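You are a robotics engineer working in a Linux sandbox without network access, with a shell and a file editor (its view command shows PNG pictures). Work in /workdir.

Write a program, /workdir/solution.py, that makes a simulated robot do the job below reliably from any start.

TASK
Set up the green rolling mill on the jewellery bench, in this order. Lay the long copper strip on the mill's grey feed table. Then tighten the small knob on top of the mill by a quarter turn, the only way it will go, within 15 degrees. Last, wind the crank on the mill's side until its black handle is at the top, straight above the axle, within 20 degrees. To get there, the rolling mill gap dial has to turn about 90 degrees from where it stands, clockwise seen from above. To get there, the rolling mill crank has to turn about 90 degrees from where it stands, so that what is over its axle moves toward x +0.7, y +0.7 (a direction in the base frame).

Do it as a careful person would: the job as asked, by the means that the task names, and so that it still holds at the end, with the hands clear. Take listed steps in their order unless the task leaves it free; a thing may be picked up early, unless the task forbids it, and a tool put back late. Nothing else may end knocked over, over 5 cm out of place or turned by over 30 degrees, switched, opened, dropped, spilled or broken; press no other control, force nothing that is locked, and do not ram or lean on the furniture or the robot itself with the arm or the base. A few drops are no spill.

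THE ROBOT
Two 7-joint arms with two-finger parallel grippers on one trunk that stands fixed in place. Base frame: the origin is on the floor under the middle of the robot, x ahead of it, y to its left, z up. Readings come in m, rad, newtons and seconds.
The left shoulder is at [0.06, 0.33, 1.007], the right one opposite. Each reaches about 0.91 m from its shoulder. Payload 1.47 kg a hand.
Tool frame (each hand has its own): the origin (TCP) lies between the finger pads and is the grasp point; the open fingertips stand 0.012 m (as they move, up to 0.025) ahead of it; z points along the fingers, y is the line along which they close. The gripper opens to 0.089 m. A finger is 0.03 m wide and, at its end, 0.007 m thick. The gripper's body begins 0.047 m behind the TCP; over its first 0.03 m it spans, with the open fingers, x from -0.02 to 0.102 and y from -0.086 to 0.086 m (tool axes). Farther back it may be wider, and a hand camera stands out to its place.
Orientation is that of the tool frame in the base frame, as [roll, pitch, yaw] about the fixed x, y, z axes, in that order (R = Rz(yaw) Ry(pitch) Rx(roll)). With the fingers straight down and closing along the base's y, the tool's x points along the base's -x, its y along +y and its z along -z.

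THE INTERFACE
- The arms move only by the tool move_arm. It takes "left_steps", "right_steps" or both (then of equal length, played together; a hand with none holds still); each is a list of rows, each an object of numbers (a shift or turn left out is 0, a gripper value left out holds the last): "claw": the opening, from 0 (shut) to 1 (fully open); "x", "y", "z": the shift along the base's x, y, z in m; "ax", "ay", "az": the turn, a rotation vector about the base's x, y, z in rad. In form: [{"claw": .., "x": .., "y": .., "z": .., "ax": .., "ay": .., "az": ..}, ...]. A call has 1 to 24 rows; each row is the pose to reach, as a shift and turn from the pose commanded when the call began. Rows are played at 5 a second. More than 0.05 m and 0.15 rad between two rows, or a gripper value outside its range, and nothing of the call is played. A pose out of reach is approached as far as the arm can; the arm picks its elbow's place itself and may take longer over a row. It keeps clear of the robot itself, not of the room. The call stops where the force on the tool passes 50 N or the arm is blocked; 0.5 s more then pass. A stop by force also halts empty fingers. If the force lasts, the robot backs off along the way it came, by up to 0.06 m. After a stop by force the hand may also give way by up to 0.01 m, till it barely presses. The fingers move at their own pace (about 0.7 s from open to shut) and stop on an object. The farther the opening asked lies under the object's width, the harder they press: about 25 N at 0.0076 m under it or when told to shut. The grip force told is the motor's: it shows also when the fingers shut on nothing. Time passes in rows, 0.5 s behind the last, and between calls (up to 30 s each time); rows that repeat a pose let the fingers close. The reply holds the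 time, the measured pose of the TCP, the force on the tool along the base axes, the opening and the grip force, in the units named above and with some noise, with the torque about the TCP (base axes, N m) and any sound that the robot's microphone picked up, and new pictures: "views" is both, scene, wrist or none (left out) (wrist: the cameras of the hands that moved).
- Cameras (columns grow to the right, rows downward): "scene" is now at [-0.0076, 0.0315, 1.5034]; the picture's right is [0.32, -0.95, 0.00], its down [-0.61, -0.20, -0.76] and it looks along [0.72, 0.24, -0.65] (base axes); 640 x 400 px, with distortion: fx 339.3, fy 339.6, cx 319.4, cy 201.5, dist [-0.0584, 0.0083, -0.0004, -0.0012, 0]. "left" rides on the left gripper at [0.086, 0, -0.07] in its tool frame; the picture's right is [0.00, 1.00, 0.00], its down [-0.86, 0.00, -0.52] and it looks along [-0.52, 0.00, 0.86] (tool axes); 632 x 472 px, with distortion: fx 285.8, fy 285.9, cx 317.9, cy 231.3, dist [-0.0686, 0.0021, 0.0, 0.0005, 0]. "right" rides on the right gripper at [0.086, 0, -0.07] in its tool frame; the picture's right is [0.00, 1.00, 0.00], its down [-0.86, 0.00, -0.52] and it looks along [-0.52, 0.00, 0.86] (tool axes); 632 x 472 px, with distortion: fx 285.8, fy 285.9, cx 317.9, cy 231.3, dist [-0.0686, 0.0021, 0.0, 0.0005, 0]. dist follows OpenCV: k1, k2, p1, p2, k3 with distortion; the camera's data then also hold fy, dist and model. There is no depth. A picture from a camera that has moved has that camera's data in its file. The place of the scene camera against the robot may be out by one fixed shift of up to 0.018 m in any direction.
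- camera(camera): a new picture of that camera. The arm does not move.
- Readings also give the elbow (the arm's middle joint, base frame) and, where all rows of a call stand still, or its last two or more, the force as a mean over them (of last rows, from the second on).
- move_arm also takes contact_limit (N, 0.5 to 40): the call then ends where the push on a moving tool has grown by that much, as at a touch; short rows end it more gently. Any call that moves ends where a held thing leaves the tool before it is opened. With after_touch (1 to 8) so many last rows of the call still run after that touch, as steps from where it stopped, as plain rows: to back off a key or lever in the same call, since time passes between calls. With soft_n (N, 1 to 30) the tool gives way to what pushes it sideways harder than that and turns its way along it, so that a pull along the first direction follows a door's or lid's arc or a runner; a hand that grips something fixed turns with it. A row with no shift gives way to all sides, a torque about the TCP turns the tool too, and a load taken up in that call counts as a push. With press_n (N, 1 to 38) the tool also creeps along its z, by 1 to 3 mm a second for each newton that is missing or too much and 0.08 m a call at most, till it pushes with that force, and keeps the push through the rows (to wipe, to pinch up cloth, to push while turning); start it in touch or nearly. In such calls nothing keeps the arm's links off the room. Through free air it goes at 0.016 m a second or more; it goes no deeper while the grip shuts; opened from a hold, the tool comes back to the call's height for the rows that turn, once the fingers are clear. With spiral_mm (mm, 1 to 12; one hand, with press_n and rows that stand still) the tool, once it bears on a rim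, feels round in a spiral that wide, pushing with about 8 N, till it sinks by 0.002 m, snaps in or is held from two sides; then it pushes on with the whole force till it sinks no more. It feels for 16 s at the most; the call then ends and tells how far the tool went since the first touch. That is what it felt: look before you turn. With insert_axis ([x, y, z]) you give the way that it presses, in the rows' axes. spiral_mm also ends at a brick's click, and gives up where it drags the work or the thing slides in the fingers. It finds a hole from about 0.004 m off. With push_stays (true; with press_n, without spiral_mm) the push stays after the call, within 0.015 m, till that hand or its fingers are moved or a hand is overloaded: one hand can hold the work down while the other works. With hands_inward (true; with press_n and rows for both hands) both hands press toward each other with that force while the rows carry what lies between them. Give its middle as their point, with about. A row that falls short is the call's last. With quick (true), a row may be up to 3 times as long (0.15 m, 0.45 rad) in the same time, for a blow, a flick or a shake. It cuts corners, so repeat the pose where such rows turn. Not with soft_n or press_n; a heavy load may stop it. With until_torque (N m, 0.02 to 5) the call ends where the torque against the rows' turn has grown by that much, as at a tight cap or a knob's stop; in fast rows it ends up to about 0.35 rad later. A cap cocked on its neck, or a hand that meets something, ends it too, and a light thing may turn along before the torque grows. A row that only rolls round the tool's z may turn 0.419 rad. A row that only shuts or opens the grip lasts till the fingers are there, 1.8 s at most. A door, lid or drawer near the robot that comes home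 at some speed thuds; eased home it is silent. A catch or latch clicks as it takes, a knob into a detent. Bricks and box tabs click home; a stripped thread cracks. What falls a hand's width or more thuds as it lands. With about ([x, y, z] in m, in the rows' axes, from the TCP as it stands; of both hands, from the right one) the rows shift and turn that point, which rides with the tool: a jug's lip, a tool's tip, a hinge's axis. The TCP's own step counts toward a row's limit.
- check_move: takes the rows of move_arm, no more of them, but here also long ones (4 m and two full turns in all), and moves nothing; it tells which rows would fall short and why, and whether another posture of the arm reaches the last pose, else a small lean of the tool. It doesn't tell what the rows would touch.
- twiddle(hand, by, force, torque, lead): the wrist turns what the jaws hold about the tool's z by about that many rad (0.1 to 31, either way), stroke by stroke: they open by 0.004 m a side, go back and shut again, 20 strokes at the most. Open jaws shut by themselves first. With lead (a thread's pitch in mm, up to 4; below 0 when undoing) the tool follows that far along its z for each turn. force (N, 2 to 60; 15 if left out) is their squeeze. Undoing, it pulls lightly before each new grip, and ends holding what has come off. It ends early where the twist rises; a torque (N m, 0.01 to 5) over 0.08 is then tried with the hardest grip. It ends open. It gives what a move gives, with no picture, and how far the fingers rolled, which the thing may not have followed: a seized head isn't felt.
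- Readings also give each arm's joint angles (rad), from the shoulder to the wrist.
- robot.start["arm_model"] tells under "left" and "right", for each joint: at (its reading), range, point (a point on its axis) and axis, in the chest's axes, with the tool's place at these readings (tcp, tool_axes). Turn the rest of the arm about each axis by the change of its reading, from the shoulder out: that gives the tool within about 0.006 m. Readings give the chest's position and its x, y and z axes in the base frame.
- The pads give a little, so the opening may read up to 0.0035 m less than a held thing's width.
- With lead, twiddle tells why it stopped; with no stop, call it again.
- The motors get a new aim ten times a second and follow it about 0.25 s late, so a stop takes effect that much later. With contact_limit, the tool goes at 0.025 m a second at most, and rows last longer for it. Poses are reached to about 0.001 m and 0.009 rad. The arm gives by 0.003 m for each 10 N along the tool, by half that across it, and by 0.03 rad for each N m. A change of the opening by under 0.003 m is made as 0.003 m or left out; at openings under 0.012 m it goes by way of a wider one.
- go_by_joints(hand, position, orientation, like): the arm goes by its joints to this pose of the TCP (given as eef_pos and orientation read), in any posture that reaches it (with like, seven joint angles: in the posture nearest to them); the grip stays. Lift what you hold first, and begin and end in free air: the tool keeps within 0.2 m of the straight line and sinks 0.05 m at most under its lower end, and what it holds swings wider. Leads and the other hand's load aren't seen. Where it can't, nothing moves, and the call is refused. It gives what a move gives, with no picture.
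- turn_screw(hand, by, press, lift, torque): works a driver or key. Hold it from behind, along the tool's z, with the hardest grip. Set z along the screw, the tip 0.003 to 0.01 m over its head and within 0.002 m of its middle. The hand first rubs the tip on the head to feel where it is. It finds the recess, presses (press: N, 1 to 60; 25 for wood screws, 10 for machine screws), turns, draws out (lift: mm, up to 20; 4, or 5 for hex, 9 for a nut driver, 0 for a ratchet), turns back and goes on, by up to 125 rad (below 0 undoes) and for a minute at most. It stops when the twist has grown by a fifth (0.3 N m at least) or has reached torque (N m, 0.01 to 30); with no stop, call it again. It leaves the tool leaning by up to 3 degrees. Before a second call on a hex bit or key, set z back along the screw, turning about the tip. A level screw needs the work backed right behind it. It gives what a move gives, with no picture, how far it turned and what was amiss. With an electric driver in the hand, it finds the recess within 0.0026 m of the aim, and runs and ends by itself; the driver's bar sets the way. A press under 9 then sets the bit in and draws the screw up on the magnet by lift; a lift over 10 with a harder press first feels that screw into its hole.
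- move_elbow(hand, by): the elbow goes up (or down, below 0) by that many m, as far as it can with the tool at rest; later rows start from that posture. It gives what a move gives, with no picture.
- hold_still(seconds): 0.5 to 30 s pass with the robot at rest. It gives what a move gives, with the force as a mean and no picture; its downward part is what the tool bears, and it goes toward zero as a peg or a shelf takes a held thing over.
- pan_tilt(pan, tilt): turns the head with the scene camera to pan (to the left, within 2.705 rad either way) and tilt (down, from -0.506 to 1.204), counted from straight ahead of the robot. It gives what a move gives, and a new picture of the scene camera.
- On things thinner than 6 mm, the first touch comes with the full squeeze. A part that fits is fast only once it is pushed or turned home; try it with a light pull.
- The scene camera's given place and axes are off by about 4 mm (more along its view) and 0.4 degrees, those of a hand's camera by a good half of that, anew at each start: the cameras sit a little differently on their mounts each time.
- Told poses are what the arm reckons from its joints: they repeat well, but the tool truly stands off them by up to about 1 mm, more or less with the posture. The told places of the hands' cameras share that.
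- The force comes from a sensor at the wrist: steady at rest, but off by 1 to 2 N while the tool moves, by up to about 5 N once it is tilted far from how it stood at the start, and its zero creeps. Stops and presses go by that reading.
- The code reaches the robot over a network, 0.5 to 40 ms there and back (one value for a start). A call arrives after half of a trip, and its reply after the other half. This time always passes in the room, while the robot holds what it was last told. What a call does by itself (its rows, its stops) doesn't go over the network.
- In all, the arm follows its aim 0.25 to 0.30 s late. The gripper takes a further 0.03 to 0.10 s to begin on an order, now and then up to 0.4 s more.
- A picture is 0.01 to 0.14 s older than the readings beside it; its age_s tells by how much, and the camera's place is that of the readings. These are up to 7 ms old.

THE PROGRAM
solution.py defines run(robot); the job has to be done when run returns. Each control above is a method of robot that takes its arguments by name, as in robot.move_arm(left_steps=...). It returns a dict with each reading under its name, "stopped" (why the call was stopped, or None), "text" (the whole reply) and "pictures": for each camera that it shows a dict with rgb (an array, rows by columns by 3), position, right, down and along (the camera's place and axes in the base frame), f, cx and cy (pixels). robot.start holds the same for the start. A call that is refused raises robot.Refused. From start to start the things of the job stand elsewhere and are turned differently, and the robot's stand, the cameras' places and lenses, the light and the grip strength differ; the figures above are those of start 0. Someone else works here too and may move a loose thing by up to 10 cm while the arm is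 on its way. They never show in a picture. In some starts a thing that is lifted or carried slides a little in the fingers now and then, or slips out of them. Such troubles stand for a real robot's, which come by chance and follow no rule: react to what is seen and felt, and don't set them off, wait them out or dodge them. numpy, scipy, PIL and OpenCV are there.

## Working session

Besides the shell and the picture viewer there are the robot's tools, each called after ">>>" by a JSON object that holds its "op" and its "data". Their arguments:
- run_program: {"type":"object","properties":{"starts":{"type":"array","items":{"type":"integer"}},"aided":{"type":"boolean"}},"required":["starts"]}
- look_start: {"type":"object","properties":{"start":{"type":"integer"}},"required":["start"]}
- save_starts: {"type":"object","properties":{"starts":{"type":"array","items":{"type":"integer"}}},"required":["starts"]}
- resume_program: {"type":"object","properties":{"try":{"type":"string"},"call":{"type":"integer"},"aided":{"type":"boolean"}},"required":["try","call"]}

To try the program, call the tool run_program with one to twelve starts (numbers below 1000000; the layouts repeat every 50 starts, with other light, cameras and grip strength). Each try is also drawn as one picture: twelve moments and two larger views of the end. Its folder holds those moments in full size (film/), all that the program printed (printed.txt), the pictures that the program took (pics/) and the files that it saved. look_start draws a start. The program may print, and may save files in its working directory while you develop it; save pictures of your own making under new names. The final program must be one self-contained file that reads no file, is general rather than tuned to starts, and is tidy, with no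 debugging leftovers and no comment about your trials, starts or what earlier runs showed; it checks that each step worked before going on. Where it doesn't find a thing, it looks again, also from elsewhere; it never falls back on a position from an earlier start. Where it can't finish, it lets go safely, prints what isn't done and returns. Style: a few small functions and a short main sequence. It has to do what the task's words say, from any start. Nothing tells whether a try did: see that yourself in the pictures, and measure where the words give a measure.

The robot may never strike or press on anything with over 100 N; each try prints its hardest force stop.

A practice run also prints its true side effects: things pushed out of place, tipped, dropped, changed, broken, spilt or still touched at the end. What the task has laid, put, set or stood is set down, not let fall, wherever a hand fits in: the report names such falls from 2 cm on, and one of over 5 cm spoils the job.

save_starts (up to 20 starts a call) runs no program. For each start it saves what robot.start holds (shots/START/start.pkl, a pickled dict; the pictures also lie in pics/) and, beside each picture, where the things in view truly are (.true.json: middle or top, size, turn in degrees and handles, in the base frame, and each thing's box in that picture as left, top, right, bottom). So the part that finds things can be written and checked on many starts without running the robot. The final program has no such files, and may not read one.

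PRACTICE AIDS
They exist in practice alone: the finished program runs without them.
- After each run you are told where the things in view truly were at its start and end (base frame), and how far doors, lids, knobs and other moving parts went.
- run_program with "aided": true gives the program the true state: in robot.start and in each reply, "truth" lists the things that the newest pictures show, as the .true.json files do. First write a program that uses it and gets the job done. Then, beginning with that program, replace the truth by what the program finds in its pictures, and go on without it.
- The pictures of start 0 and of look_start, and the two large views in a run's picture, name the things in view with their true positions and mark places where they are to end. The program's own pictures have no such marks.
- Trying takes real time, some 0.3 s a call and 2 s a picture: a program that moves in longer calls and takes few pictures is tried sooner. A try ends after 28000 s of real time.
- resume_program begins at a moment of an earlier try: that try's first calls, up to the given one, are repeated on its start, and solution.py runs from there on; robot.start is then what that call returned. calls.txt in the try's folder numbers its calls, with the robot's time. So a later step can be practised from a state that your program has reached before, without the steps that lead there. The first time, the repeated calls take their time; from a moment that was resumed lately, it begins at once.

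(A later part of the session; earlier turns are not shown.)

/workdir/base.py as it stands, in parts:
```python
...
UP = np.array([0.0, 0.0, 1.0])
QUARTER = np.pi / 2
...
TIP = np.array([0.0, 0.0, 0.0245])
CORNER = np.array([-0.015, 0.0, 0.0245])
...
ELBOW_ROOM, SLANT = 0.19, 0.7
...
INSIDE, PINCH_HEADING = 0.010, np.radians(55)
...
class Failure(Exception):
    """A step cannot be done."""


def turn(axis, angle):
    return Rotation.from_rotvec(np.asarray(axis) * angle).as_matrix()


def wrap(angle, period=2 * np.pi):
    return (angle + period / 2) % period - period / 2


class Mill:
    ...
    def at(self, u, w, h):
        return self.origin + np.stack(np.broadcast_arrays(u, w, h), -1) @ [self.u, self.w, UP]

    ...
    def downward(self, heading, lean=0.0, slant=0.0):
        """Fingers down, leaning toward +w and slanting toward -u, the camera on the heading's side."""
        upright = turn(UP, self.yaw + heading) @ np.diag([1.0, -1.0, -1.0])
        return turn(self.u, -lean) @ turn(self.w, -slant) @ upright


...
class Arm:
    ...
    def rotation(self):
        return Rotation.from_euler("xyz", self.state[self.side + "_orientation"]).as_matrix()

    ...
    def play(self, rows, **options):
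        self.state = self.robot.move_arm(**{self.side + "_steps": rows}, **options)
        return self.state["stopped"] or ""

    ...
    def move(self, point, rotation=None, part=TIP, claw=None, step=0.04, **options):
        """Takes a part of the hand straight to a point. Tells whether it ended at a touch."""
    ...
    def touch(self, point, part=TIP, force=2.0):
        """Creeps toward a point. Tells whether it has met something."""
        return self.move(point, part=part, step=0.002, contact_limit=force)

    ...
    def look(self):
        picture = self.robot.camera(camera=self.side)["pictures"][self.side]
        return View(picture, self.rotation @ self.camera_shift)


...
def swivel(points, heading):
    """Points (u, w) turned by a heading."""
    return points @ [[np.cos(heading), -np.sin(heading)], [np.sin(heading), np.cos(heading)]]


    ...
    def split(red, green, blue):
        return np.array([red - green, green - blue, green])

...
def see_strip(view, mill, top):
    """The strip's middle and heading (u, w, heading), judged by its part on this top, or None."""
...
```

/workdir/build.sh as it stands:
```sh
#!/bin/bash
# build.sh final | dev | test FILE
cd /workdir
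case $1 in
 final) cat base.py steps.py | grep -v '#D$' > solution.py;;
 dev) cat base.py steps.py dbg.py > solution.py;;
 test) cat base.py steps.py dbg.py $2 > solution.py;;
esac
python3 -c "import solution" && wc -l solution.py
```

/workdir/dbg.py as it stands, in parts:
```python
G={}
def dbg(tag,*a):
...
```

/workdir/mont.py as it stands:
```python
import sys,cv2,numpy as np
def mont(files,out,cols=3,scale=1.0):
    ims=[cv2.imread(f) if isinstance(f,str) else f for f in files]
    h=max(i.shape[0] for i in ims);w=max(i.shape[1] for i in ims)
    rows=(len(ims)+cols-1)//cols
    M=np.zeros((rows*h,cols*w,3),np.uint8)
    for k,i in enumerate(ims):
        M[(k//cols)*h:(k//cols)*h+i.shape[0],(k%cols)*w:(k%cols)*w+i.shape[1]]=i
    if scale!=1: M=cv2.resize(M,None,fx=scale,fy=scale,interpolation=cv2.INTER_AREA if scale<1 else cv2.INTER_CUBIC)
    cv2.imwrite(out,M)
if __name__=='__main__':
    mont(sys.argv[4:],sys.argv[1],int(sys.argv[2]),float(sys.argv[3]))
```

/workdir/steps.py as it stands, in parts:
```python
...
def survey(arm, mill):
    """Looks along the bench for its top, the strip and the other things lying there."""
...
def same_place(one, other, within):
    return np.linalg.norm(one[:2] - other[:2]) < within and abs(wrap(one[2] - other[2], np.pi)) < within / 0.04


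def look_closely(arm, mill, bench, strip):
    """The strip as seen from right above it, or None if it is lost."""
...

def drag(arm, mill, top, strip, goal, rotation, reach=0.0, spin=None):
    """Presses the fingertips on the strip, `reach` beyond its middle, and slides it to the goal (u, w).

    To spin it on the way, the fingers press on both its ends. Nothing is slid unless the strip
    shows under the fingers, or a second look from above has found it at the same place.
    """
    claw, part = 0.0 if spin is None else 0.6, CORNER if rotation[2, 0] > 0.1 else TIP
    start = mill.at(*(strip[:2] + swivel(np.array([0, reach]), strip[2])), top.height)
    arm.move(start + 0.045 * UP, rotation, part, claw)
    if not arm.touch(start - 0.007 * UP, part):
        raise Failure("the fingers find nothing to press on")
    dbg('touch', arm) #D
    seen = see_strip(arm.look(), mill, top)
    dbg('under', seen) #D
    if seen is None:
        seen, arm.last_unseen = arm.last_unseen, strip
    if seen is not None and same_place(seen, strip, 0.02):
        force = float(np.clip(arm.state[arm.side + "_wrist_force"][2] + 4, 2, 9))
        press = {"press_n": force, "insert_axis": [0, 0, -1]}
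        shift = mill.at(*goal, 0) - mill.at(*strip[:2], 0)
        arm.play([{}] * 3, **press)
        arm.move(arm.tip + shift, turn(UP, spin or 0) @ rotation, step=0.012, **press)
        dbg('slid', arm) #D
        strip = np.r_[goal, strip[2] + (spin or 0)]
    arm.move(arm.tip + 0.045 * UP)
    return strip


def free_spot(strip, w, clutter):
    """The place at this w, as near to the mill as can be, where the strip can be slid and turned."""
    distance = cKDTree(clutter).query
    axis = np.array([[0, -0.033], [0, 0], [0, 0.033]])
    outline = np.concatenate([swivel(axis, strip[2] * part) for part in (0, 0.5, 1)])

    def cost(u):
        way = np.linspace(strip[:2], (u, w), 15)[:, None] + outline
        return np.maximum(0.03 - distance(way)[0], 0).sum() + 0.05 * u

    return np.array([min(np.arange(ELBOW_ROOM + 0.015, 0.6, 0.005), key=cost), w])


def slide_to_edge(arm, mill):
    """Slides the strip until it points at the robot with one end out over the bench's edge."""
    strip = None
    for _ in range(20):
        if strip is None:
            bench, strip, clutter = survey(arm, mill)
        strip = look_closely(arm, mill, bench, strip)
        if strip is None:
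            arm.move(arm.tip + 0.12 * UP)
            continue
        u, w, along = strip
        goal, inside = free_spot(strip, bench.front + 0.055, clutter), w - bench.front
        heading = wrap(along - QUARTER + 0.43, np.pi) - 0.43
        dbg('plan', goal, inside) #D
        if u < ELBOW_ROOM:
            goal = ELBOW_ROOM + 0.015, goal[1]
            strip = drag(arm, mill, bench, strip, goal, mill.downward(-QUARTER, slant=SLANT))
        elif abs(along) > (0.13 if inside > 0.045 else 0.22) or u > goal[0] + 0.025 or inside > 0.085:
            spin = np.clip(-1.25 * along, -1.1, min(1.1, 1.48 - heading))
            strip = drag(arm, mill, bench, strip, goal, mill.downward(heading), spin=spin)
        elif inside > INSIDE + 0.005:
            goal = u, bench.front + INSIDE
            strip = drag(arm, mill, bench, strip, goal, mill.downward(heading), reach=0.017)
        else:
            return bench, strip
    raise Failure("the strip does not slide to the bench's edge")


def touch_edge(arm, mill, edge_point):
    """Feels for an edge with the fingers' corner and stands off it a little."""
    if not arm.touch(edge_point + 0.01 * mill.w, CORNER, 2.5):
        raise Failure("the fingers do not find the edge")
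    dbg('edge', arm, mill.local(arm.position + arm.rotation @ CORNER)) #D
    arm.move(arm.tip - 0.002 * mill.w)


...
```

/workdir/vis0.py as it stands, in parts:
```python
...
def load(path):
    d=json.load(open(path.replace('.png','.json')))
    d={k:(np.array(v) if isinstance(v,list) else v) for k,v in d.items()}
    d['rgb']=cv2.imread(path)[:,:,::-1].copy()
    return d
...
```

View /workdir/runs/029_start0/film.png

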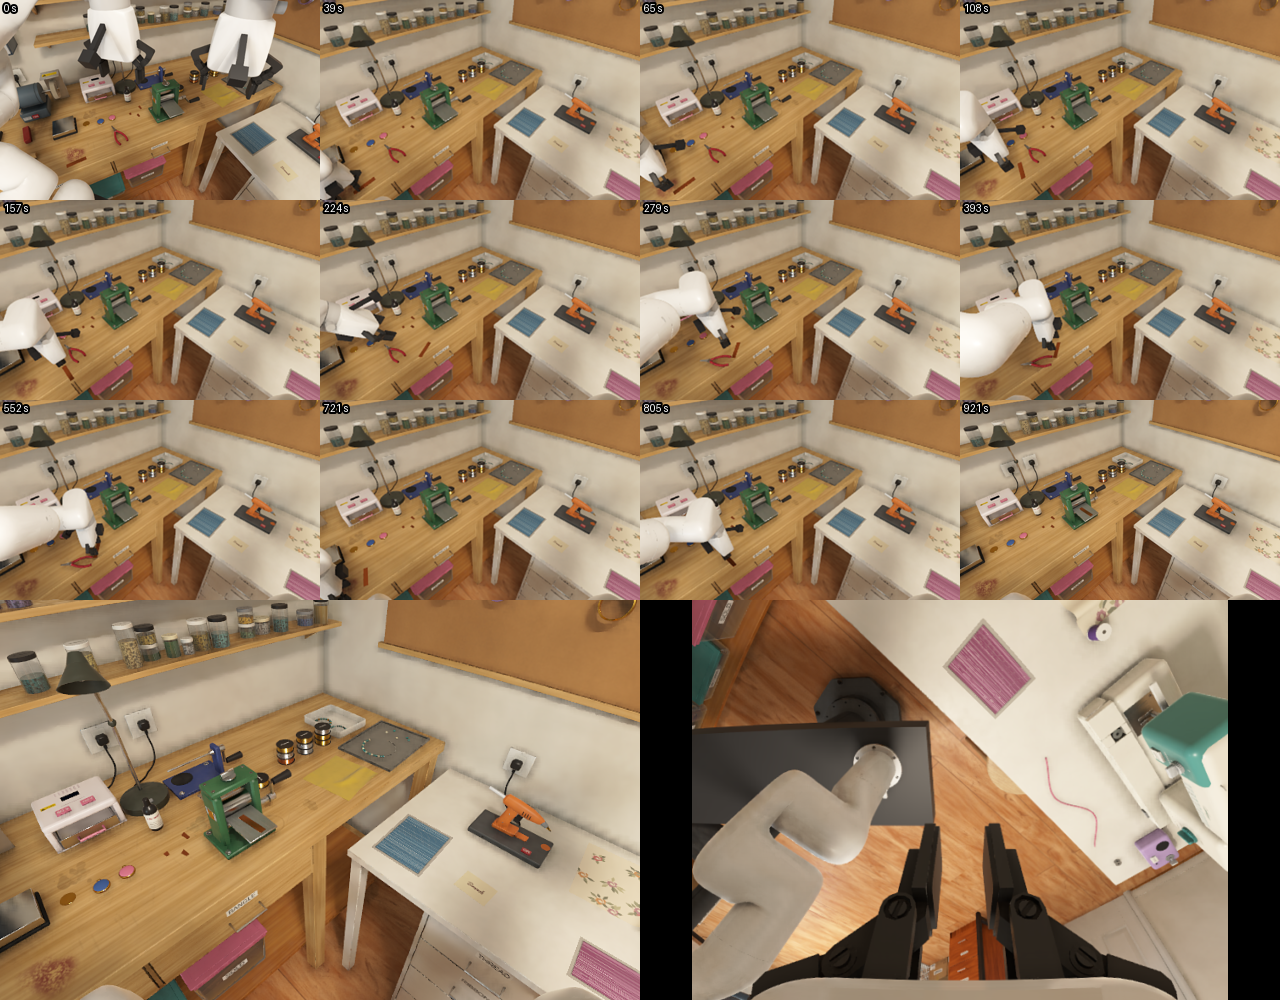

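```bash
cd /workdir && tail -75 runs/029_start0/log.txt | cut -c1-170; ls runs/029_start0 runs/029_start0/film | head -40; ls runs/029_start0/pics | tail -20
```

```text
279 640.8 MISHAP
286 652.4 table None TRUE (191 -100 -41) h 1 tilt 180
288 655.1 table None TRUE (191 -100 -41) h 1 tilt 180
292 660.3 survey (191 -98 -42) sc 0.45/0.85 -0.1393 TRUE (191 -100 -41) h 1 tilt 180
294 663.6 hover (190 -98 -40) sc 0.85/0.85 TRUE (191 -100 -41) h 1 tilt 180
294 663.6 plan [595.  -84.3] 0.041
296 674.4 touch left tip [189.9, -98.4, 8.1] F [0.0, 0.1, 1.1] w 0.0529 q [-0.58, -0.33, 0.64, 2.54, 0.25, 0.89, 1.53]
297 674.4 under (191 -98 -40) sc 0.67/0.77 TRUE (191 -100 -41) h 1 tilt 180
300 685.1 slid left tip [595.5, -84.8, 0.1] F [1.0, -0.6, 3.5] w 0.0544 q [-1.18, -0.55, -0.1, 2.79, -0.07, 0.9, 1.04]
303 691.5 hover None TRUE (191 -100 -41) h 1 tilt 180
307 698.1 survey (191 -98 -40) sc 0.42/0.82 -0.1393 TRUE (191 -100 -41) h 1 tilt 180
309 701.3 hover (190 -98 -40) sc 0.84/0.84 TRUE (191 -100 -41) h 1 tilt 180
309 701.3 plan [560.  -84.3] 0.041
311 713.0 touch left tip [190.0, -98.2, -0.9] F [0.1, 0.5, 0.7] w 0.0529 q [-0.61, -0.32, 0.68, 2.55, 0.25, 0.86, 1.53]
312 713.0 under (191 -98 -40) sc 0.54/0.65 TRUE (191 -100 -40) h 1 tilt 180
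315 722.9 slid left tip [559.5, -83.4, -2.0] F [1.7, -1.5, 4.3] w 0.0532 q [-1.15, -0.61, -0.01, 2.84, -0.01, 0.91, 1.12]
318 729.1 hover None TRUE (402 -70 -17) h 1 tilt 180
322 734.2 survey (401 -68 -16) sc 0.72/0.72 -0.1393 TRUE (402 -70 -17) h 1 tilt 180
324 737.6 hover (401 -69 -16) sc 0.84/0.84 TRUE (402 -70 -17) h 1 tilt 180
324 737.6 plan [230.  -84.3] 0.07
326 746.1 touch left tip [401.1, -69.2, -0.7] F [0.3, 0.4, 0.9] w 0.0529 q [-0.25, -0.64, -0.32, 2.83, -0.24, 0.93, -1.43]
327 746.1 under (401 -70 -16) sc 0.61/0.83 TRUE (402 -70 -17) h 1 tilt 180
329 752.6 slid left tip [230.4, -84.9, -0.8] F [-1.2, 1.0, 4.3] w 0.0529 q [-0.04, -0.32, 0.01, 2.62, -0.0, 0.84, -0.75]
332 754.4 hover (240 -84 6) sc 0.88/0.87 TRUE (240 -85 6) h 1 tilt 180
332 754.4 plan [225.  -84.3] 0.055
334 762.6 touch left tip [241.5, -66.7, 1.2] F [-0.3, -0.1, 0.9] w 0.0 q [-0.06, -0.3, -0.04, 2.6, -0.01, 0.85, -0.77]
335 762.6 under None TRUE (240 -85 6) h 1 tilt 180
338 766.5 hover (240 -84 6) sc 0.87/0.87 TRUE (240 -85 6) h 1 tilt 180
338 766.5 plan [225.  -84.3] 0.055
340 775.1 touch left tip [241.6, -67.3, 1.3] F [-0.2, 0.2, 1.4] w 0.0 q [-0.06, -0.3, -0.04, 2.59, -0.02, 0.86, -0.76]
341 775.1 under None TRUE (240 -85 6) h 1 tilt 180
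343 779.3 slid left tip [240.9, -110.5, 1.1] F [1.7, 1.4, 5.6] w 0.0 q [-0.02, -0.43, 0.02, 2.7, 0.0, 0.86, -0.69]
346 781.1 hover (239 -123 6) sc 0.61/0.90 TRUE (239 -124 6) h 1 tilt 180
346 781.1 plan [225.  -84.3] 0.016
348 789.6 touch left tip [240.8, -106.1, 1.3] F [0.3, 0.5, 1.1] w 0.0 q [-0.02, -0.41, -0.0, 2.69, 0.0, 0.87, -0.7]
349 789.6 under None TRUE (239 -124 6) h 1 tilt 180
352 793.2 hover (239 -123 6) sc 0.62/0.90 TRUE (239 -124 6) h 1 tilt 180
352 793.2 plan [225.  -84.3] 0.016
354 802.0 touch left tip [240.6, -106.2, 1.4] F [0.0, 0.2, 1.2] w 0.0 q [-0.01, -0.4, -0.01, 2.68, -0.0, 0.87, -0.7]
355 802.0 under None TRUE (239 -124 6) h 1 tilt 180
357 805.5 slid left tip [239.9, -110.9, 1.3] F [1.0, 1.9, 6.0] w 0.0 q [-0.0, -0.43, 0.0, 2.7, -0.0, 0.86, -0.68]
360 807.4 hover (239 -128 6) sc 0.55/0.89 TRUE (239 -129 7) h 1 tilt 180
360 807.4 plan [225.  -84.3] 0.011
366 822.0 edge right tip [247.6, -152.6, 1.9] F [0.9, 0.3, 1.4] w 0.0269 q [0.34, 0.87, 0.65, 1.86, 1.98, 0.9, 1.8] [ 239.  -140.3    1.8]
368 822.7 watch (240 -128 6) sc 0.53/0.86 TRUE (239 -129 7) h 1 tilt 180
369 825.6 grip right tip [247.7, -154.1, 1.8] F [1.2, 0.7, 1.4] w 0.0012 q [0.34, 0.86, 0.65, 1.86, 1.98, 0.9, 1.8]
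371 827.5 held right tip [247.3, -126.5, 41.7] F [1.4, 0.3, 1.4] w 0.0012 q [0.36, 0.83, 0.66, 1.78, 1.95, 0.85, 1.91]
372 828.9 carry right tip [158.8, -127.6, 38.7] F [0.9, 0.9, 0.9] w 0.0012 q [0.22, 0.8, 0.61, 1.82, 1.78, 0.97, 2.02]
373 830.2 carry right tip [109.3, -142.8, 97.9] F [1.4, 1.0, 1.0] w 0.0012 q [0.1, 0.63, 0.61, 1.9, 1.72, 1.03, 2.16]
374 831.5 carry right tip [11.3, -141.9, 98.6] F [1.3, 0.9, 0.9] w 0.0012 q [-0.0, 0.67, 0.53, 1.8, 1.55, 1.17, 2.27]
375 832.3 carry right tip [11.5, -141.7, 87.5] F [1.1, 0.4, 1.0] w 0.0012 q [0.0, 0.7, 0.52, 1.8, 1.55, 1.17, 2.25]
376 834.1 edge right tip [10.5, -132.5, 87.2] F [0.9, 0.3, 1.0] w 0.0012 q [0.02, 0.72, 0.52, 1.76, 1.54, 1.16, 2.27] [   1.9 -120.2   87.2]
378 836.2 down right tip [11.5, -134.6, 85.4] F [1.1, 0.6, 1.6] w 0.0012 q [0.02, 0.72, 0.52, 1.77, 1.54, 1.16, 2.26]
387 850.1 table (2 -110 8) sc 0.47/0.78 TRUE (2 -109 7) h 86 tilt 180
389 856.6 touch left tip [2.0, -108.0, 88.2] F [-0.2, 0.2, 1.5] w 0.0 q [0.15, 0.04, 0.37, 2.05, -0.54, 1.0, 0.02]
390 856.6 under (1 -110 8) sc 0.35/0.89 TRUE (2 -109 7) h 86 tilt 180
392 859.4 slid left tip [-0.2, -66.7, 87.8] F [-0.2, -0.3, 5.0] w 0.0 q [0.11, 0.09, 0.33, 2.01, -0.56, 0.96, -0.05]
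396 862.8 table (0 -72 6) sc 0.73/0.73 TRUE (-0 -72 6) h 86 tilt 180
402 869.6 ridge 0.0 8.8389
405 873.2 dialgrip left tip [-0.0, -0.1, 193.8] F [-0.9, 0.9, 3.2] w 0.0068 q [0.06, 0.19, 0.22, 1.54, -0.28, 1.3, 1.12]
406 874.6 dial left tip [-0.0, 0.1, 193.7] F [-0.1, 1.3, 3.9] w 0.0068 q [-0.02, 0.1, 0.24, 1.67, -0.16, 1.14, 0.54]
407 875.9 dial left tip [-0.5, -0.2, 193.8] F [0.6, 0.6, 6.8] w 0.0068 q [-0.08, 0.08, 0.24, 1.71, 0.0, 1.09, -0.08]
408 877.2 dial left tip [-0.4, -0.5, 193.8] F [-1.2, -0.3, 8.1] w 0.0068 q [-0.14, 0.12, 0.25, 1.65, 0.14, 1.16, -0.69]
413 884.1 ridge -90.0 8.5554
418 887.5 crank -96.0 0.9252
422 894.5 crankgrip left tip [-164.1, -30.0, 46.0] F [2.5, 1.4, 2.9] w 0.0224 q [0.1, 0.55, 0.48, 1.69, -1.35, 0.86, 0.48]
424 896.7 wind left tip [-165.1, -34.2, 51.2] F [-2.6, 0.1, -5.0] w 0.024 q [0.1, 0.55, 0.49, 1.68, -1.33, 0.86, 0.45]
425 898.1 wind left tip [-166.1, -33.7, 70.9] F [-9.5, -2.6, -3.2] w 0.0248 q [0.08, 0.51, 0.51, 1.68, -1.3, 0.85, 0.4]
426 899.2 wind left tip [-168.7, -24.5, 82.4] F [-6.2, -5.7, -1.3] w 0.0248 q [0.07, 0.51, 0.51, 1.66, -1.28, 0.85, 0.39]
427 900.3 wind left tip [-165.2, -7.9, 88.7] F [-4.6, -5.4, -1.3] w 0.0245 q [0.06, 0.51, 0.49, 1.64, -1.29, 0.86, 0.36]
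428 901.3 wind left tip [-164.3, 0.3, 92.3] F [-3.7, -4.6, -1.5] w 0.024 q [0.05, 0.52, 0.5, 1.62, -1.26, 0.85, 0.33]
429 902.4 wind left tip [-164.7, 13.6, 94.2] F [-5.0, -4.1, -0.8] w 0.024 q [0.03, 0.53, 0.49, 1.6, -1.24, 0.84, 0.29]
437 913.0 crank 0.0 0.9562
440 916.9 table (0 -71 6) sc 0.73/0.73 TRUE (-0 -72 6) h 86 tilt 180
440 916.9 DONE
runs/029_start0:
calls.txt
film
film.png
log.txt
pics
printed.txt
solution.py

runs/029_start0/film:
00_0s.png
01_39s.png
02_65s.png
03_108s.png
04_157s.png
05_224s.png
06_279s.png
07_393s.png
08_552s.png
09_721s.png
10_805s.png
11_921s.png
441_left.json
441_left.png
447_left.json
447_left.png
450_left.json
450_left.png
453_left.json
453_left.png
464_left.json
464_left.png
467_left.json
467_left.png
469_left.json
469_left.png
487_left.json
487_left.png
489_left.json
489_left.png
492_left.json
492_left.png
```

```bash
cd /workdir && python3 - <<'E'
import glob,re,numpy as np
H={'open':[], 'shut':[], 'table':[]}
for f in sorted(glob.glob('runs/0*/log.txt')):
    if f.startswith('runs/029'): continue
    for l in open(f):
        m=re.search(r' touch (\w+) tip \[(.*?)\].* w ([\d.]+)',l)
        if m:
            u,w,h=map(float,m.group(2).split(','));o=float(m.group(3))
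            k='table' if h>60 else 'open' if o>0.02 else 'shut'
            H[k].append((h,f))
for k,v in H.items():
    v.sort();print(k,len(v),np.percentile([x[0] for x in v],[0,5,50,95,99,100]),v[-4:])
E
ls runs | tail -60 | tr '\n' ' '; python3 - <<'E'
import json,glob
for s in (0,2,3,6,14,20):
    for f in glob.glob(f'/workdir/shots/{s}/pics/*scene.true.json'):
        d=json.load(open(f))
        d=d if isinstance(d,list) else d.get('things',d)
        for t in d:
            if 'plier' in t['name']: print(s,t)
E
```

```text
open 92 [-2.4   -2.2   -1.    -0.5   -0.291 -0.2  ] [(-0.4, 'runs/016_start4/log.txt'), (-0.3, 'runs/017_start15/log.txt'), (-0.3, 'runs/023_start26/log.txt'), (-0.2, 'runs/016_start4/log.txt')]
shut 109 [0.4 0.6 1.  1.4 1.7 1.7] [(1.5, 'runs/023_start26/log.txt'), (1.7, 'runs/016_start4/log.txt'), (1.7, 'runs/016_start4/log.txt'), (1.7, 'runs/023_start26/log.txt')]
table 42 [87.1   87.41  87.85  88.3   88.813 89.1  ] [(88.3, 'runs/017_start20/log.txt'), (88.3, 'runs/017_start22/log.txt'), (88.4, 'runs/016_start4/log.txt'), (89.1, 'runs/023_start26/log.txt')]
013_start5 014_start3 014_start5 015_start0 015_start14 015_start5 016_start1 016_start10 016_start12 016_start2 016_start3 016_start4 016_start6 016_start7 016_start8 016_start9 017_start11 017_start13 017_start15 017_start16 017_start17 017_start18 017_start19 017_start20 017_start21 017_start22 017_start23 017_start24 018_start16 019_start20 020_start20 021_start20 022_start14 022_start16 022_start20 022_start25 022_start3 022_start5 023_start16 023_start26 023_start27 023_start28 023_start29 023_start30 023_start31 023_start32 023_start33 023_start34 023_start35 024_start31 025_start16 026_start31 027_start31 028_start33 029_start0 029_start14 029_start2 029_start3 029_start6 029_start7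 
```

```bash
cd /workdir && cp base.py base_v2.py && cp steps.py steps_v2.py && python3 - <<'E'
s=open('steps.py').read()
old=s[s.index('def drag('):s.index('def free_spot(')]
new='''def press_on(arm, point, rotation, claw):
    """Sets the fingertips down on a point, unless they meet something higher."""
    part = CORNER if rotation[2, 0] > 0.1 else TIP
    arm.move(point + 0.045 * UP, rotation, part, claw)
    if not arm.touch(point - 0.007 * UP, part):
        raise Failure("the fingers find nothing to press on")
    dbg('touch', arm) #D
    if (arm.position + rotation @ part - point)[2] > 0.006:
        arm.move(arm.tip + 0.045 * UP)
        raise Blocked("something is in the fingers' way")


def drag(arm, mill, top, strip, goal, rotation, reach=0.0, spin=None):
    """Presses the fingertips on the strip, `reach` beyond its middle, and slides it to the goal (u, w).

    To spin it on the way, the fingers press on both its ends. Nothing is slid unless the strip
    shows under the fingers, or a second look from above has found it at the same place.
    """
    start = mill.at(*(strip[:2] + swivel(np.array([0, reach]), strip[2])), top.height)
    press_on(arm, start, rotation, 0.0 if spin is None else 0.6)
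    seen = see_strip(arm.look(), mill, top)
    dbg('under', seen) #D
    if seen is None:
        seen, arm.last_unseen = arm.last_unseen, strip
    if seen is not None and same_place(seen, strip, 0.02):
        force = float(np.clip(arm.state[arm.side + "_wrist_force"][2] + 4, 2, 9))
        press = {"press_n": force, "insert_axis": [0, 0, -1]}
        shift = mill.at(*goal, 0) - mill.at(*strip[:2], 0)
        arm.play([{}] * 3, **press)
        arm.move(arm.tip + shift, turn(UP, spin or 0) @ rotation, step=0.012, **press)
        dbg('slid', arm) #D
        strip = np.r_[goal, strip[2] + (spin or 0)]
    arm.move(arm.tip + 0.045 * UP)
    return strip


'''
s=s.replace(old,new)
old=s[s.index('def slide_to_edge('):s.index('def touch_edge(')]
new='''def easy_heading(heading):
    """This heading or its opposite, whichever the left wrist takes with ease."""
    return wrap(heading + 0.43, np.pi) - 0.43


def plan_slide(mill, bench, strip, spot):
    """The next drag's goal, rotation, reach and spin, or None if the strip is ready to be pinched."""
    u, w, along = strip
    inside, heading = w - bench.front, easy_heading(along - QUARTER)
    if u < ELBOW_ROOM:
        return (ELBOW_ROOM + 0.015, spot[1]), mill.downward(-QUARTER, slant=SLANT), 0.0, None
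    if abs(along) > (0.13 if inside > 0.045 else 0.22) or u > spot[0] + 0.025 or inside > 0.085:
        return spot, mill.downward(heading), 0.0, np.clip(-1.25 * along, -1.1, min(1.1, 1.48 - heading))
    if inside > INSIDE + 0.005:
        return (u, bench.front + INSIDE), mill.downward(heading), 0.017, None
    return None


def slide_to_edge(arm, mill):
    """Slides the strip until it points at the robot with one end out over the bench's edge."""
    strip = None
    for _ in range(20):
        if strip is None:
            bench, strip, clutter = survey(arm, mill)
        strip = look_closely(arm, mill, bench, strip)
        if strip is None:
            arm.move(arm.tip + 0.12 * UP)
            continue
        spot = free_spot(strip, bench.front + 0.055, clutter)
        slide = plan_slide(mill, bench, strip, spot)
        dbg('plan', spot, strip[1] - bench.front) #D
        if slide is None:
            return bench, strip
        try:
            strip = drag(arm, mill, bench, strip, *slide)
        except Blocked:
            if strip[0] < ELBOW_ROOM or np.linalg.norm(spot - strip[:2]) < 0.015:
                raise
            strip = drag(arm, mill, bench, strip, spot, mill.downward(easy_heading(strip[2])))
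    raise Failure("the strip does not slide to the bench's edge")


'''
s=s.replace(old,new)
open('steps.py','w').write(s)
b=open('base.py').read()
b=b.replace('''    """A step cannot be done."""

''','''    """A step cannot be done."""


class Blocked(Failure):
    """The fingers have come down on something else."""

''')
open('base.py','w').write(b)
E
./build.sh dev; ls runs/029_start0/pics | head; ls shots | head -50 | tr '\n' ' '; cat shots/0/pics/*scene.true.json | head -c 1500
```

```text
723 solution.py
000_left.json
000_left.png
000_right.json
000_right.png
000_scene.json
000_scene.png
004_scene.json
004_scene.png
007_left.json
007_left.png
0 1 10 11 12 13 14 15 16 17 18 19 2 20 21 22 23 24 25 26 27 28 29 3 30 31 32 33 34 35 4 5 6 7 8 9 {"time_s": 0.0, "things": [{"name": "copper strip", "centre": [0.217, 0.498, 0.861], "size": [0.016, 0.08, 0.001], "yaw": -131.0, "tilt": 0, "foot_top_z": [0.86, 0.861], "box": [132, 312, 173, 337]}, {"name": "rolling mill feed table", "top": [0.576, 0.194, 0.945], "size": [0.076, 0.108], "yaw": -45.0}, {"name": "rolling mill gap dial", "centre": [0.622, 0.24, 1.047], "handles": [[0.622, 0.24, 1.054]], "moves": "turns", "axis": [0.0, 0.0, -1.0], "pivot": [0.622, 0.24, 1.04], "now": 0.0, "shut_open": [0.0, 210.0], "box": [324, 159, 340, 173]}, {"name": "rolling mill crank", "centre": [0.698, 0.121, 0.922], "handles": [[0.701, 0.098, 0.922]], "moves": "turns", "axis": [-0.71, 0.71, 0.0], "pivot": [0.693, 0.17, 0.922], "now": 90.0, "shut_open": [0.0, 360.0], "box": [362, 190, 400, 206]}]}
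```

```bash
cd /workdir && grep -n "survey\|hover" runs/029_start0/log.txt | head -20 | cut -c1-120; sed -n 1,20p runs/029_start0/calls.txt | cut -c1-160; python3 mont.py v/a.png 3 0.66 runs/029_start0/film/05_224s.png runs/029_start0/film/06_279s.png runs/029_start0/film/07_393s.png runs/029_start0/film/08_552s.png runs/029_start0/film/09_721s.png runs/029_start0/film/10_805s.png
```

```text
4:19 25.5 survey (469 -102 -86) sc 0.70/0.70 -0.1393 TRUE (469 -104 -86) h 1 tilt 0
5:21 29.2 hover (469 -103 -86) sc 0.86/0.85 TRUE (469 -104 -86) h 1 tilt 0
9:28 45.9 hover (417 -103 -86) sc 0.87/0.88 TRUE (417 -103 -86) h 1 tilt 0
10:30 48.5 hover (417 -103 -86) sc 0.83/0.83 TRUE (417 -103 -86) h 1 tilt 0
14:36 64.7 hover (416 -103 -86) sc 0.84/0.84 TRUE (417 -103 -86) h 1 tilt 0
19:44 85.9 hover (361 -95 -36) sc 0.83/0.83 TRUE (362 -96 -36) h 1 tilt 0
24:52 107.7 hover (345 -87 -10) sc 0.85/0.85 TRUE (345 -87 -10) h 1 tilt 0
29:60 121.7 hover (331 -84 2) sc 0.88/0.88 TRUE (331 -84 2) h 1 tilt 0
33:66 132.9 hover (331 -84 2) sc 0.87/0.87 TRUE (331 -84 2) h 1 tilt 0
38:74 146.8 hover (329 -116 2) sc 0.68/0.88 TRUE (330 -115 2) h 1 tilt 0
42:80 158.3 hover (329 -115 2) sc 0.69/0.89 TRUE (330 -115 2) h 1 tilt 0
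47:88 171.7 hover (329 -127 2) sc 0.57/0.90 TRUE (330 -126 2) h 1 tilt 0
56:118 219.9 survey None -0.1392 TRUE (164 -122 -62) h 1 tilt 180
57:121 223.8 survey (165 -122 -62) sc 0.75/0.82 -0.1397 TRUE (164 -122 -62) h 1 tilt 180
58:123 226.8 hover (165 -122 -62) sc 0.79/0.86 TRUE (164 -122 -62) h 1 tilt 180
62:129 240.2 hover (164 -122 -62) sc 0.80/0.87 TRUE (164 -122 -62) h 1 tilt 180
67:137 257.6 hover (200 -88 -60) sc 0.84/0.84 TRUE (200 -88 -60) h 1 tilt 180
72:145 279.2 hover (194 -97 -46) sc 0.83/0.83 TRUE (194 -97 -45) h 1 tilt 180
77:153 300.9 hover (192 -98 -44) sc 0.83/0.83 TRUE (193 -98 -43) h 1 tilt 180
82:161 322.4 hover (192 -98 -42) sc 0.82/0.82 TRUE (193 -98 -42) h 1 tilt 180
1 3.4 s go_by_joints
2 6.1 s go_by_joints
3 7.3 s pan_tilt
4 10.0 s go_by_joints
5 10.9 s move_arm
6 10.9 s camera
7 12.3 s move_arm
8 12.3 s camera
9 15.5 s move_arm
10 15.5 s camera
11 16.7 s move_arm
12 17.6 s move_arm
13 17.6 s camera
14 20.3 s move_arm
15 20.3 s camera
16 21.7 s move_arm
17 24.8 s go_by_joints
18 25.5 s move_arm
19 25.5 s camera
20 29.2 s move_arm
```

View /workdir/v/a.png

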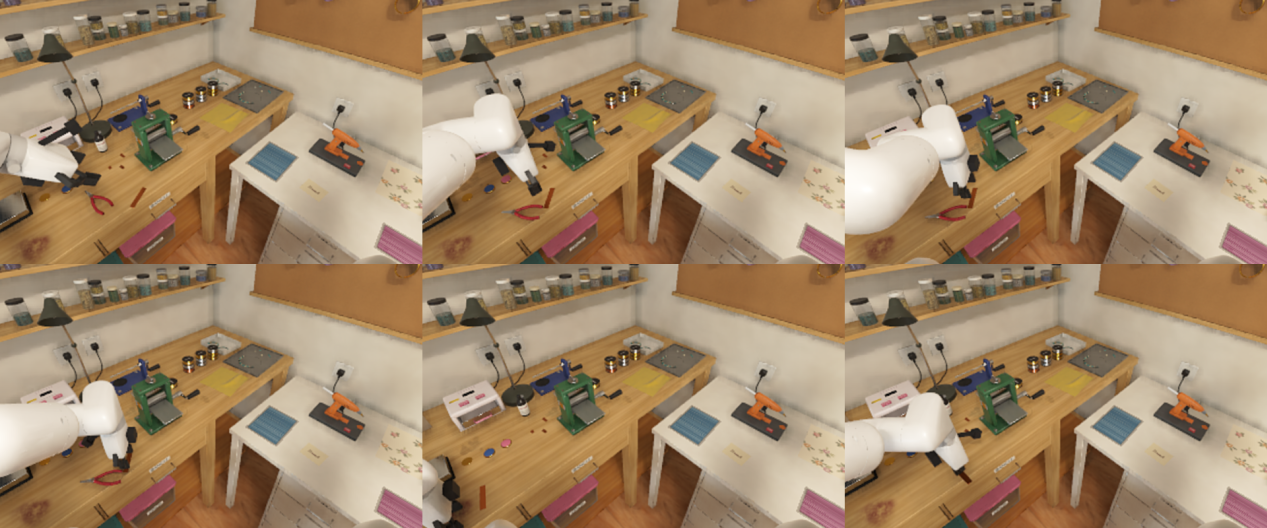

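```bash
cd /workdir && ls runs/029_start0/pics/*left.png | head -32 | tr '\n' ' '
```

```text
runs/029_start0/pics/000_left.png runs/029_start0/pics/007_left.png runs/029_start0/pics/009_left.png runs/029_start0/pics/012_left.png runs/029_start0/pics/015_left.png runs/029_start0/pics/017_left.png runs/029_start0/pics/022_left.png runs/029_start0/pics/025_left.png runs/029_start0/pics/030_left.png runs/029_start0/pics/034_left.png runs/029_start0/pics/036_left.png runs/029_start0/pics/041_left.png runs/029_start0/pics/045_left.png runs/029_start0/pics/049_left.png runs/029_start0/pics/056_left.png runs/029_start0/pics/061_left.png runs/029_start0/pics/067_left.png runs/029_start0/pics/071_left.png runs/029_start0/pics/076_left.png runs/029_start0/pics/080_left.png runs/029_start0/pics/084_left.png runs/029_start0/pics/088_left.png runs/029_start0/pics/093_left.png runs/029_start0/pics/097_left.png runs/029_start0/pics/101_left.png runs/029_start0/pics/105_left.png runs/029_start0/pics/110_left.png runs/029_start0/pics/119_left.png runs/029_start0/pics/138_left.png runs/029_start0/pics/140_left.png runs/029_start0/pics/144_left.png runs/029_start0/pics/148_left.png 
```

```bash
cd /workdir && cat > blocktest.py <<'E'


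_press_on = press_on
def press_on(arm, point, rotation, claw):
    _press_on(arm, point, rotation, claw)
    if claw > 0 and 'blocked' not in G:
        G['blocked'] = 1
        dbg('FORCED BLOCK')
        arm.move(arm.tip + 0.045 * UP)
        raise Blocked('forced')
E
./build.sh test blocktest.py
```

```text
733 solution.py
```

>>> {"op": "run_program", "data": {"starts": [51,62,58,67], "aided": true}}

```text
start 51: the program ran to its end; ended at 251 s after 153 calls; force stops 0; side effects: none; picture: runs/030_start51/film.png
truly, at the start (base frame, m): copper strip middle [0.23, 0.636, 0.861], turned 4.0 degrees; rolling mill feed table top [0.576, 0.194, 0.945], turned -45.0 degrees; rolling mill gap dial middle [0.622, 0.24, 1.047], turned to 0.0 degrees (shut 0.0, open 210.0); rolling mill crank middle [0.698, 0.121, 0.922], turned to 90.0 degrees (shut 0.0, open 360.0)
truly, at the end (base frame, m): copper strip middle [0.573, 0.19, 0.946], turned -47.0 degrees; rolling mill feed table top [0.576, 0.194, 0.945], turned -45.0 degrees; rolling mill gap dial middle [0.622, 0.24, 1.047], turned to 90.3 degrees (shut 0.0, open 210.0); rolling mill crank middle [0.719, 0.143, 0.953], turned to 178.4 degrees (shut 0.0, open 360.0); steel bench block middle [0.347, 0.672, 0.875], turned -45.0 degrees; thread tension dial middle [0.171, -0.878, 0.998], turned to 90.0 degrees (shut 0.0, open 180.0); brass blank middle [0.41, 0.594, 0.861], turned 45.0 degrees; nylon jaw pliers middle [0.392, 0.413, 0.865], turned 57.0 degrees; resin pendant middle [0.446, 0.53, 0.863], turned -45.0 degrees
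truly, parts that move: rolling mill gap dial turns from 0 (shut) to 210 (open) degrees: 0 at the start, 0 to 90.3 on the way, 90.3 at the end; rolling mill crank turns from 0 (shut) to 360 (open) degrees: 90 at the start, 89.2 to 178.4 on the way, 178.4 at the end; upper roller bearings slides from 0 (shut) to 1 (open) mm: -0.2 at the start, -0.2 to 0.1 on the way, 0.1 at the end; upper mill roller turns from 0 (shut) to 360 (open) degrees: 30 at the start, 29.7 to 59.5 on the way, 59.5 at the end; lower mill roller turns from 0 (shut) to 360 (open) degrees: -30 at the start, -59.5 to -29.7 on the way, -59.5 at the end; nylon jaw pliers jaw turns from 0 (shut) to 24 (open) degrees: 0 at the start, 0 to 0 on the way, 0 at the end; bangle drawer slides from 0 (shut) to 332 (open) mm: 0 at the start, 0 to 0 on the way, 0 at the end; work lamp switch slides from 0 (shut) to 2 (open) mm: -0 at the start, -0 to -0 on the way, -0 at the end
DONE

start 62: the program ran to its end; ended at 373 s after 217 calls; force stops 0; side effects: none; picture: runs/030_start62/film.png
truly, at the start (base frame, m): copper strip middle [0.546, 0.216, 0.861], turned -106.0 degrees; rolling mill feed table top [0.544, -0.32, 0.945], turned -90.0 degrees; rolling mill gap dial middle [0.61, -0.32, 1.047], turned to 0.0 degrees (shut 0.0, open 210.0); rolling mill crank middle [0.579, -0.457, 0.922], turned to 90.0 degrees (shut 0.0, open 360.0)
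truly, at the end (base frame, m): copper strip middle [0.543, -0.32, 0.946], turned -89.0 degrees; rolling mill feed table top [0.544, -0.32, 0.945], turned -90.0 degrees; rolling mill gap dial middle [0.61, -0.32, 1.047], turned to 88.2 degrees (shut 0.0, open 210.0); rolling mill crank middle [0.609, -0.457, 0.953], turned to 177.4 degrees (shut 0.0, open 360.0)
truly, parts that move: rolling mill gap dial turns from 0 (shut) to 210 (open) degrees: 0 at the start, 0 to 88.3 on the way, 88.2 at the end; rolling mill crank turns from 0 (shut) to 360 (open) degrees: 90 at the start, 90 to 177.4 on the way, 177.4 at the end; upper roller bearings slides from 0 (shut) to 1 (open) mm: -0.2 at the start, -0.2 to 0.1 on the way, 0.1 at the end; upper mill roller turns from 0 (shut) to 360 (open) degrees: 30 at the start, 30 to 59.1 on the way, 59.1 at the end; lower mill roller turns from 0 (shut) to 360 (open) degrees: -30 at the start, -59.1 to -30 on the way, -59.1 at the end; nylon jaw pliers jaw turns from 0 (shut) to 24 (open) degrees: 0 at the start, 0 to 0 on the way, 0 at the end; bangle drawer slides from 0 (shut) to 332 (open) mm: 0 at the start, 0 to 0 on the way, 0 at the end; work lamp switch slides from 0 (shut) to 2 (open) mm: -0 at the start, -0 to -0 on the way, -0 at the end
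DONE

start 58: the program ran to its end; ended at 236 s after 148 calls; force stops 0; side effects: none; picture: runs/030_start58/film.png
truly, at the start (base frame, m): copper strip middle [0.4, 0.608, 0.861], turned 160.0 degrees; rolling mill feed table top [0.646, 0.264, 0.945], turned -45.0 degrees; rolling mill gap dial middle [0.693, 0.311, 1.047], turned to 0.0 degrees (shut 0.0, open 210.0); rolling mill crank middle [0.768, 0.192, 0.922], turned to 90.0 degrees (shut 0.0, open 360.0)
truly, at the end (base frame, m): copper strip middle [0.645, 0.261, 0.946], turned 136.0 degrees; rolling mill feed table top [0.646, 0.264, 0.945], turned -45.0 degrees; rolling mill gap dial middle [0.693, 0.311, 1.047], turned to 90.0 degrees (shut 0.0, open 210.0); rolling mill crank middle [0.789, 0.213, 0.953], turned to 178.0 degrees (shut 0.0, open 360.0); thread tension dial middle [0.241, -0.807, 0.998], turned to 90.0 degrees (shut 0.0, open 180.0); sewing machine start button middle [0.246, -0.811, 0.95], slid to -0.0 (shut 0.0, open 0.002)
truly, parts that move: rolling mill gap dial turns from 0 (shut) to 210 (open) degrees: 0 at the start, 0 to 90.1 on the way, 90 at the end; rolling mill crank turns from 0 (shut) to 360 (open) degrees: 90 at the start, 89.9 to 178 on the way, 178 at the end; upper roller bearings slides from 0 (shut) to 1 (open) mm: -0.2 at the start, -0.2 to 0.1 on the way, 0.1 at the end; upper mill roller turns from 0 (shut) to 360 (open) degrees: 30 at the start, 30 to 59.3 on the way, 59.3 at the end; lower mill roller turns from 0 (shut) to 360 (open) degrees: -30 at the start, -59.3 to -30 on the way, -59.3 at the end; nylon jaw pliers jaw turns from 0 (shut) to 24 (open) degrees: 0 at the start, 0 to 0 on the way, 0 at the end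; bangle drawer slides from 0 (shut) to 332 (open) mm: 0 at the start, 0 to 0 on the way, 0 at the end; work lamp switch slides from 0 (shut) to 2 (open) mm: -0 at the start, -0 to -0 on the way, -0 at the end
DONE

start 67: the program ran to its end; ended at 28 s after 19 calls; force stops 0; side effects: none; picture: runs/030_start67/film.png
truly, at the start (base frame, m): copper strip middle [0.605, 0.113, 0.861], turned -85.0 degrees; rolling mill feed table top [0.544, -0.32, 0.945], turned -90.0 degrees; rolling mill gap dial middle [0.61, -0.32, 1.047], turned to 0.0 degrees (shut 0.0, open 210.0); rolling mill crank middle [0.579, -0.457, 0.922], turned to 90.0 degrees (shut 0.0, open 360.0)
truly, at the end (base frame, m): copper strip middle [0.605, 0.113, 0.861], turned -85.0 degrees; rolling mill feed table top [0.544, -0.32, 0.945], turned -90.0 degrees; rolling mill gap dial middle [0.61, -0.32, 1.047], turned to 0.0 degrees (shut 0.0, open 210.0); rolling mill crank middle [0.579, -0.457, 0.922], turned to 90.0 degrees (shut 0.0, open 360.0)
truly, parts that move: rolling mill gap dial turns from 0 (shut) to 210 (open) degrees: 0 at the start, 0 to 0 on the way, 0 at the end; rolling mill crank turns from 0 (shut) to 360 (open) degrees: 90 at the start, 90 to 90 on the way, 90 at the end; upper roller bearings slides from 0 (shut) to 1 (open) mm: -0.2 at the start, -0.2 to -0.2 on the way, -0.2 at the end; upper mill roller turns from 0 (shut) to 360 (open) degrees: 30 at the start, 30 to 30 on the way, 30 at the end; lower mill roller turns from 0 (shut) to 360 (open) degrees: -30 at the start, -30 to -30 on the way, -30 at the end; nylon jaw pliers jaw turns from 0 (shut) to 24 (open) degrees: 0 at the start, 0 to 0 on the way, 0 at the end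; bangle drawer slides from 0 (shut) to 332 (open) mm: 0 at the start, 0 to 0 on the way, 0 at the end; work lamp switch slides from 0 (shut) to 2 (open) mm: -0 at the start, -0 to -0 on the way, -0 at the end
Traceback (most recent call last):
  File "solution.py", line 676, in run
    mill, near = find_mill(robot, left, right)
                 ~~~~~~~~~^^^^^^^^^^^^^^^^^^^^
  File "solution.py", line 366, in find_mill
    raise Failure("the mill's top plate is not seen clearly")
<run_path>.Failure: the mill's top plate is not seen clearly
Not done: laying the strip, tightening the dial, winding the crank, checking the strip (the mill's top plate is not seen clearly)
```

```bash
cd /workdir && ls runs/030_start67/pics/*.png && cat runs/030_start67/log.txt && python3 mont.py v/a.png 3 0.66 $(ls runs/030_start67/pics/*.png | grep -v 000_) && for s in 51 62 58; do grep -A7 FORCED runs/030_start$s/log.txt | cut -c1-130; done
```

```text
runs/030_start67/pics/000_left.png
runs/030_start67/pics/000_right.png
runs/030_start67/pics/000_scene.png
runs/030_start67/pics/004_scene.png
runs/030_start67/pics/007_right.png
runs/030_start67/pics/009_right.png
runs/030_start67/pics/012_right.png
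runs/030_start67/pics/014_right.png
runs/030_start67/pics/017_right.png
runs/030_start67/pics/019_right.png
23 39.0 FORCED BLOCK
26 48.4 touch left tip [556.9, 6.0, 1.4] F [0.2, 0.0, 0.6] w 0.0 q [-0.76, -0.29, -0.3, 2.58, -0.12, 0.85, 0.66]
27 48.4 under (558 4 48) sc 0.35/0.87 TRUE (556 4 49) h 1 tilt 0
29 55.7 slid left tip [340.1, -85.2, 1.6] F [-0.4, 1.6, 3.9] w 0.0 q [-0.47, -0.59, 0.13, 2.81, 0.1, 0.92, 1.22]
32 61.2 hover (351 -79 50) sc 0.87/0.87 TRUE (352 -79 50) h 1 tilt 0
32 61.2 plan [340. -85.] 0.061
34 70.4 touch left tip [350.7, -78.2, -0.7] F [-0.1, 0.0, 0.2] w 0.0527 q [-0.14, -0.59, -0.24, 2.8, -0.17, 0.92, -0.15]
35 70.4 under None TRUE (352 -79 50) h 1 tilt 0
25 44.5 FORCED BLOCK
28 53.9 touch left tip [534.5, -63.6, 0.9] F [-0.6, 0.4, 0.8] w 0.0 q [0.36, 0.2, -0.13, 2.05, 0.04, 0.9, -0.08]
29 53.9 under (537 -63 -16) sc 0.35/0.88 TRUE (536 -65 -16) h 1 tilt 0
31 60.8 slid left tip [334.2, -85.0, -0.3] F [-0.6, 2.7, 4.7] w 0.0 q [0.59, 0.39, 0.0, 1.78, -0.01, 0.98, 0.33]
34 64.3 hover (449 -71 -14) sc 0.91/0.91 TRUE (449 -73 -13) h 1 tilt 0
36 67.2 hover (448 -71 -14) sc 0.94/0.94 TRUE (449 -73 -13) h 1 tilt 0
36 67.2 plan [330.  -84.9] 0.069
39 76.3 touch left tip [448.0, -69.9, -0.8] F [-0.4, 0.5, 1.2] w 0.0528 q [0.28, 0.27, 0.13, 1.95, -0.05, 0.93, -1.38]
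23 37.7 FORCED BLOCK
26 47.4 touch left tip [417.1, 2.8, 0.1] F [0.0, 0.0, 0.9] w 0.0 q [-0.5, 0.01, -0.19, 2.28, -0.0, 0.85, 0.55]
27 47.4 under (416 3 26) sc 0.32/0.87 TRUE (416 3 25) h 1 tilt 0
29 53.0 slid left tip [325.4, -84.9, -0.1] F [0.0, 2.1, 4.8] w 0.0 q [-0.37, -0.21, -0.04, 2.52, -0.02, 0.82, 0.84]
32 57.7 hover (327 -83 28) sc 0.85/0.85 TRUE (326 -81 27) h 1 tilt 0
32 57.7 plan [330.  -86.1] 0.058
34 66.7 touch left tip [327.0, -82.8, -1.8] F [-0.1, 0.1, 0.2] w 0.0536 q [-0.15, -0.2, -0.27, 2.51, -0.07, 0.83, -0.67]
35 66.7 under (327 -81 26) sc 0.53/0.68 TRUE (326 -81 27) h 1 tilt 0
```

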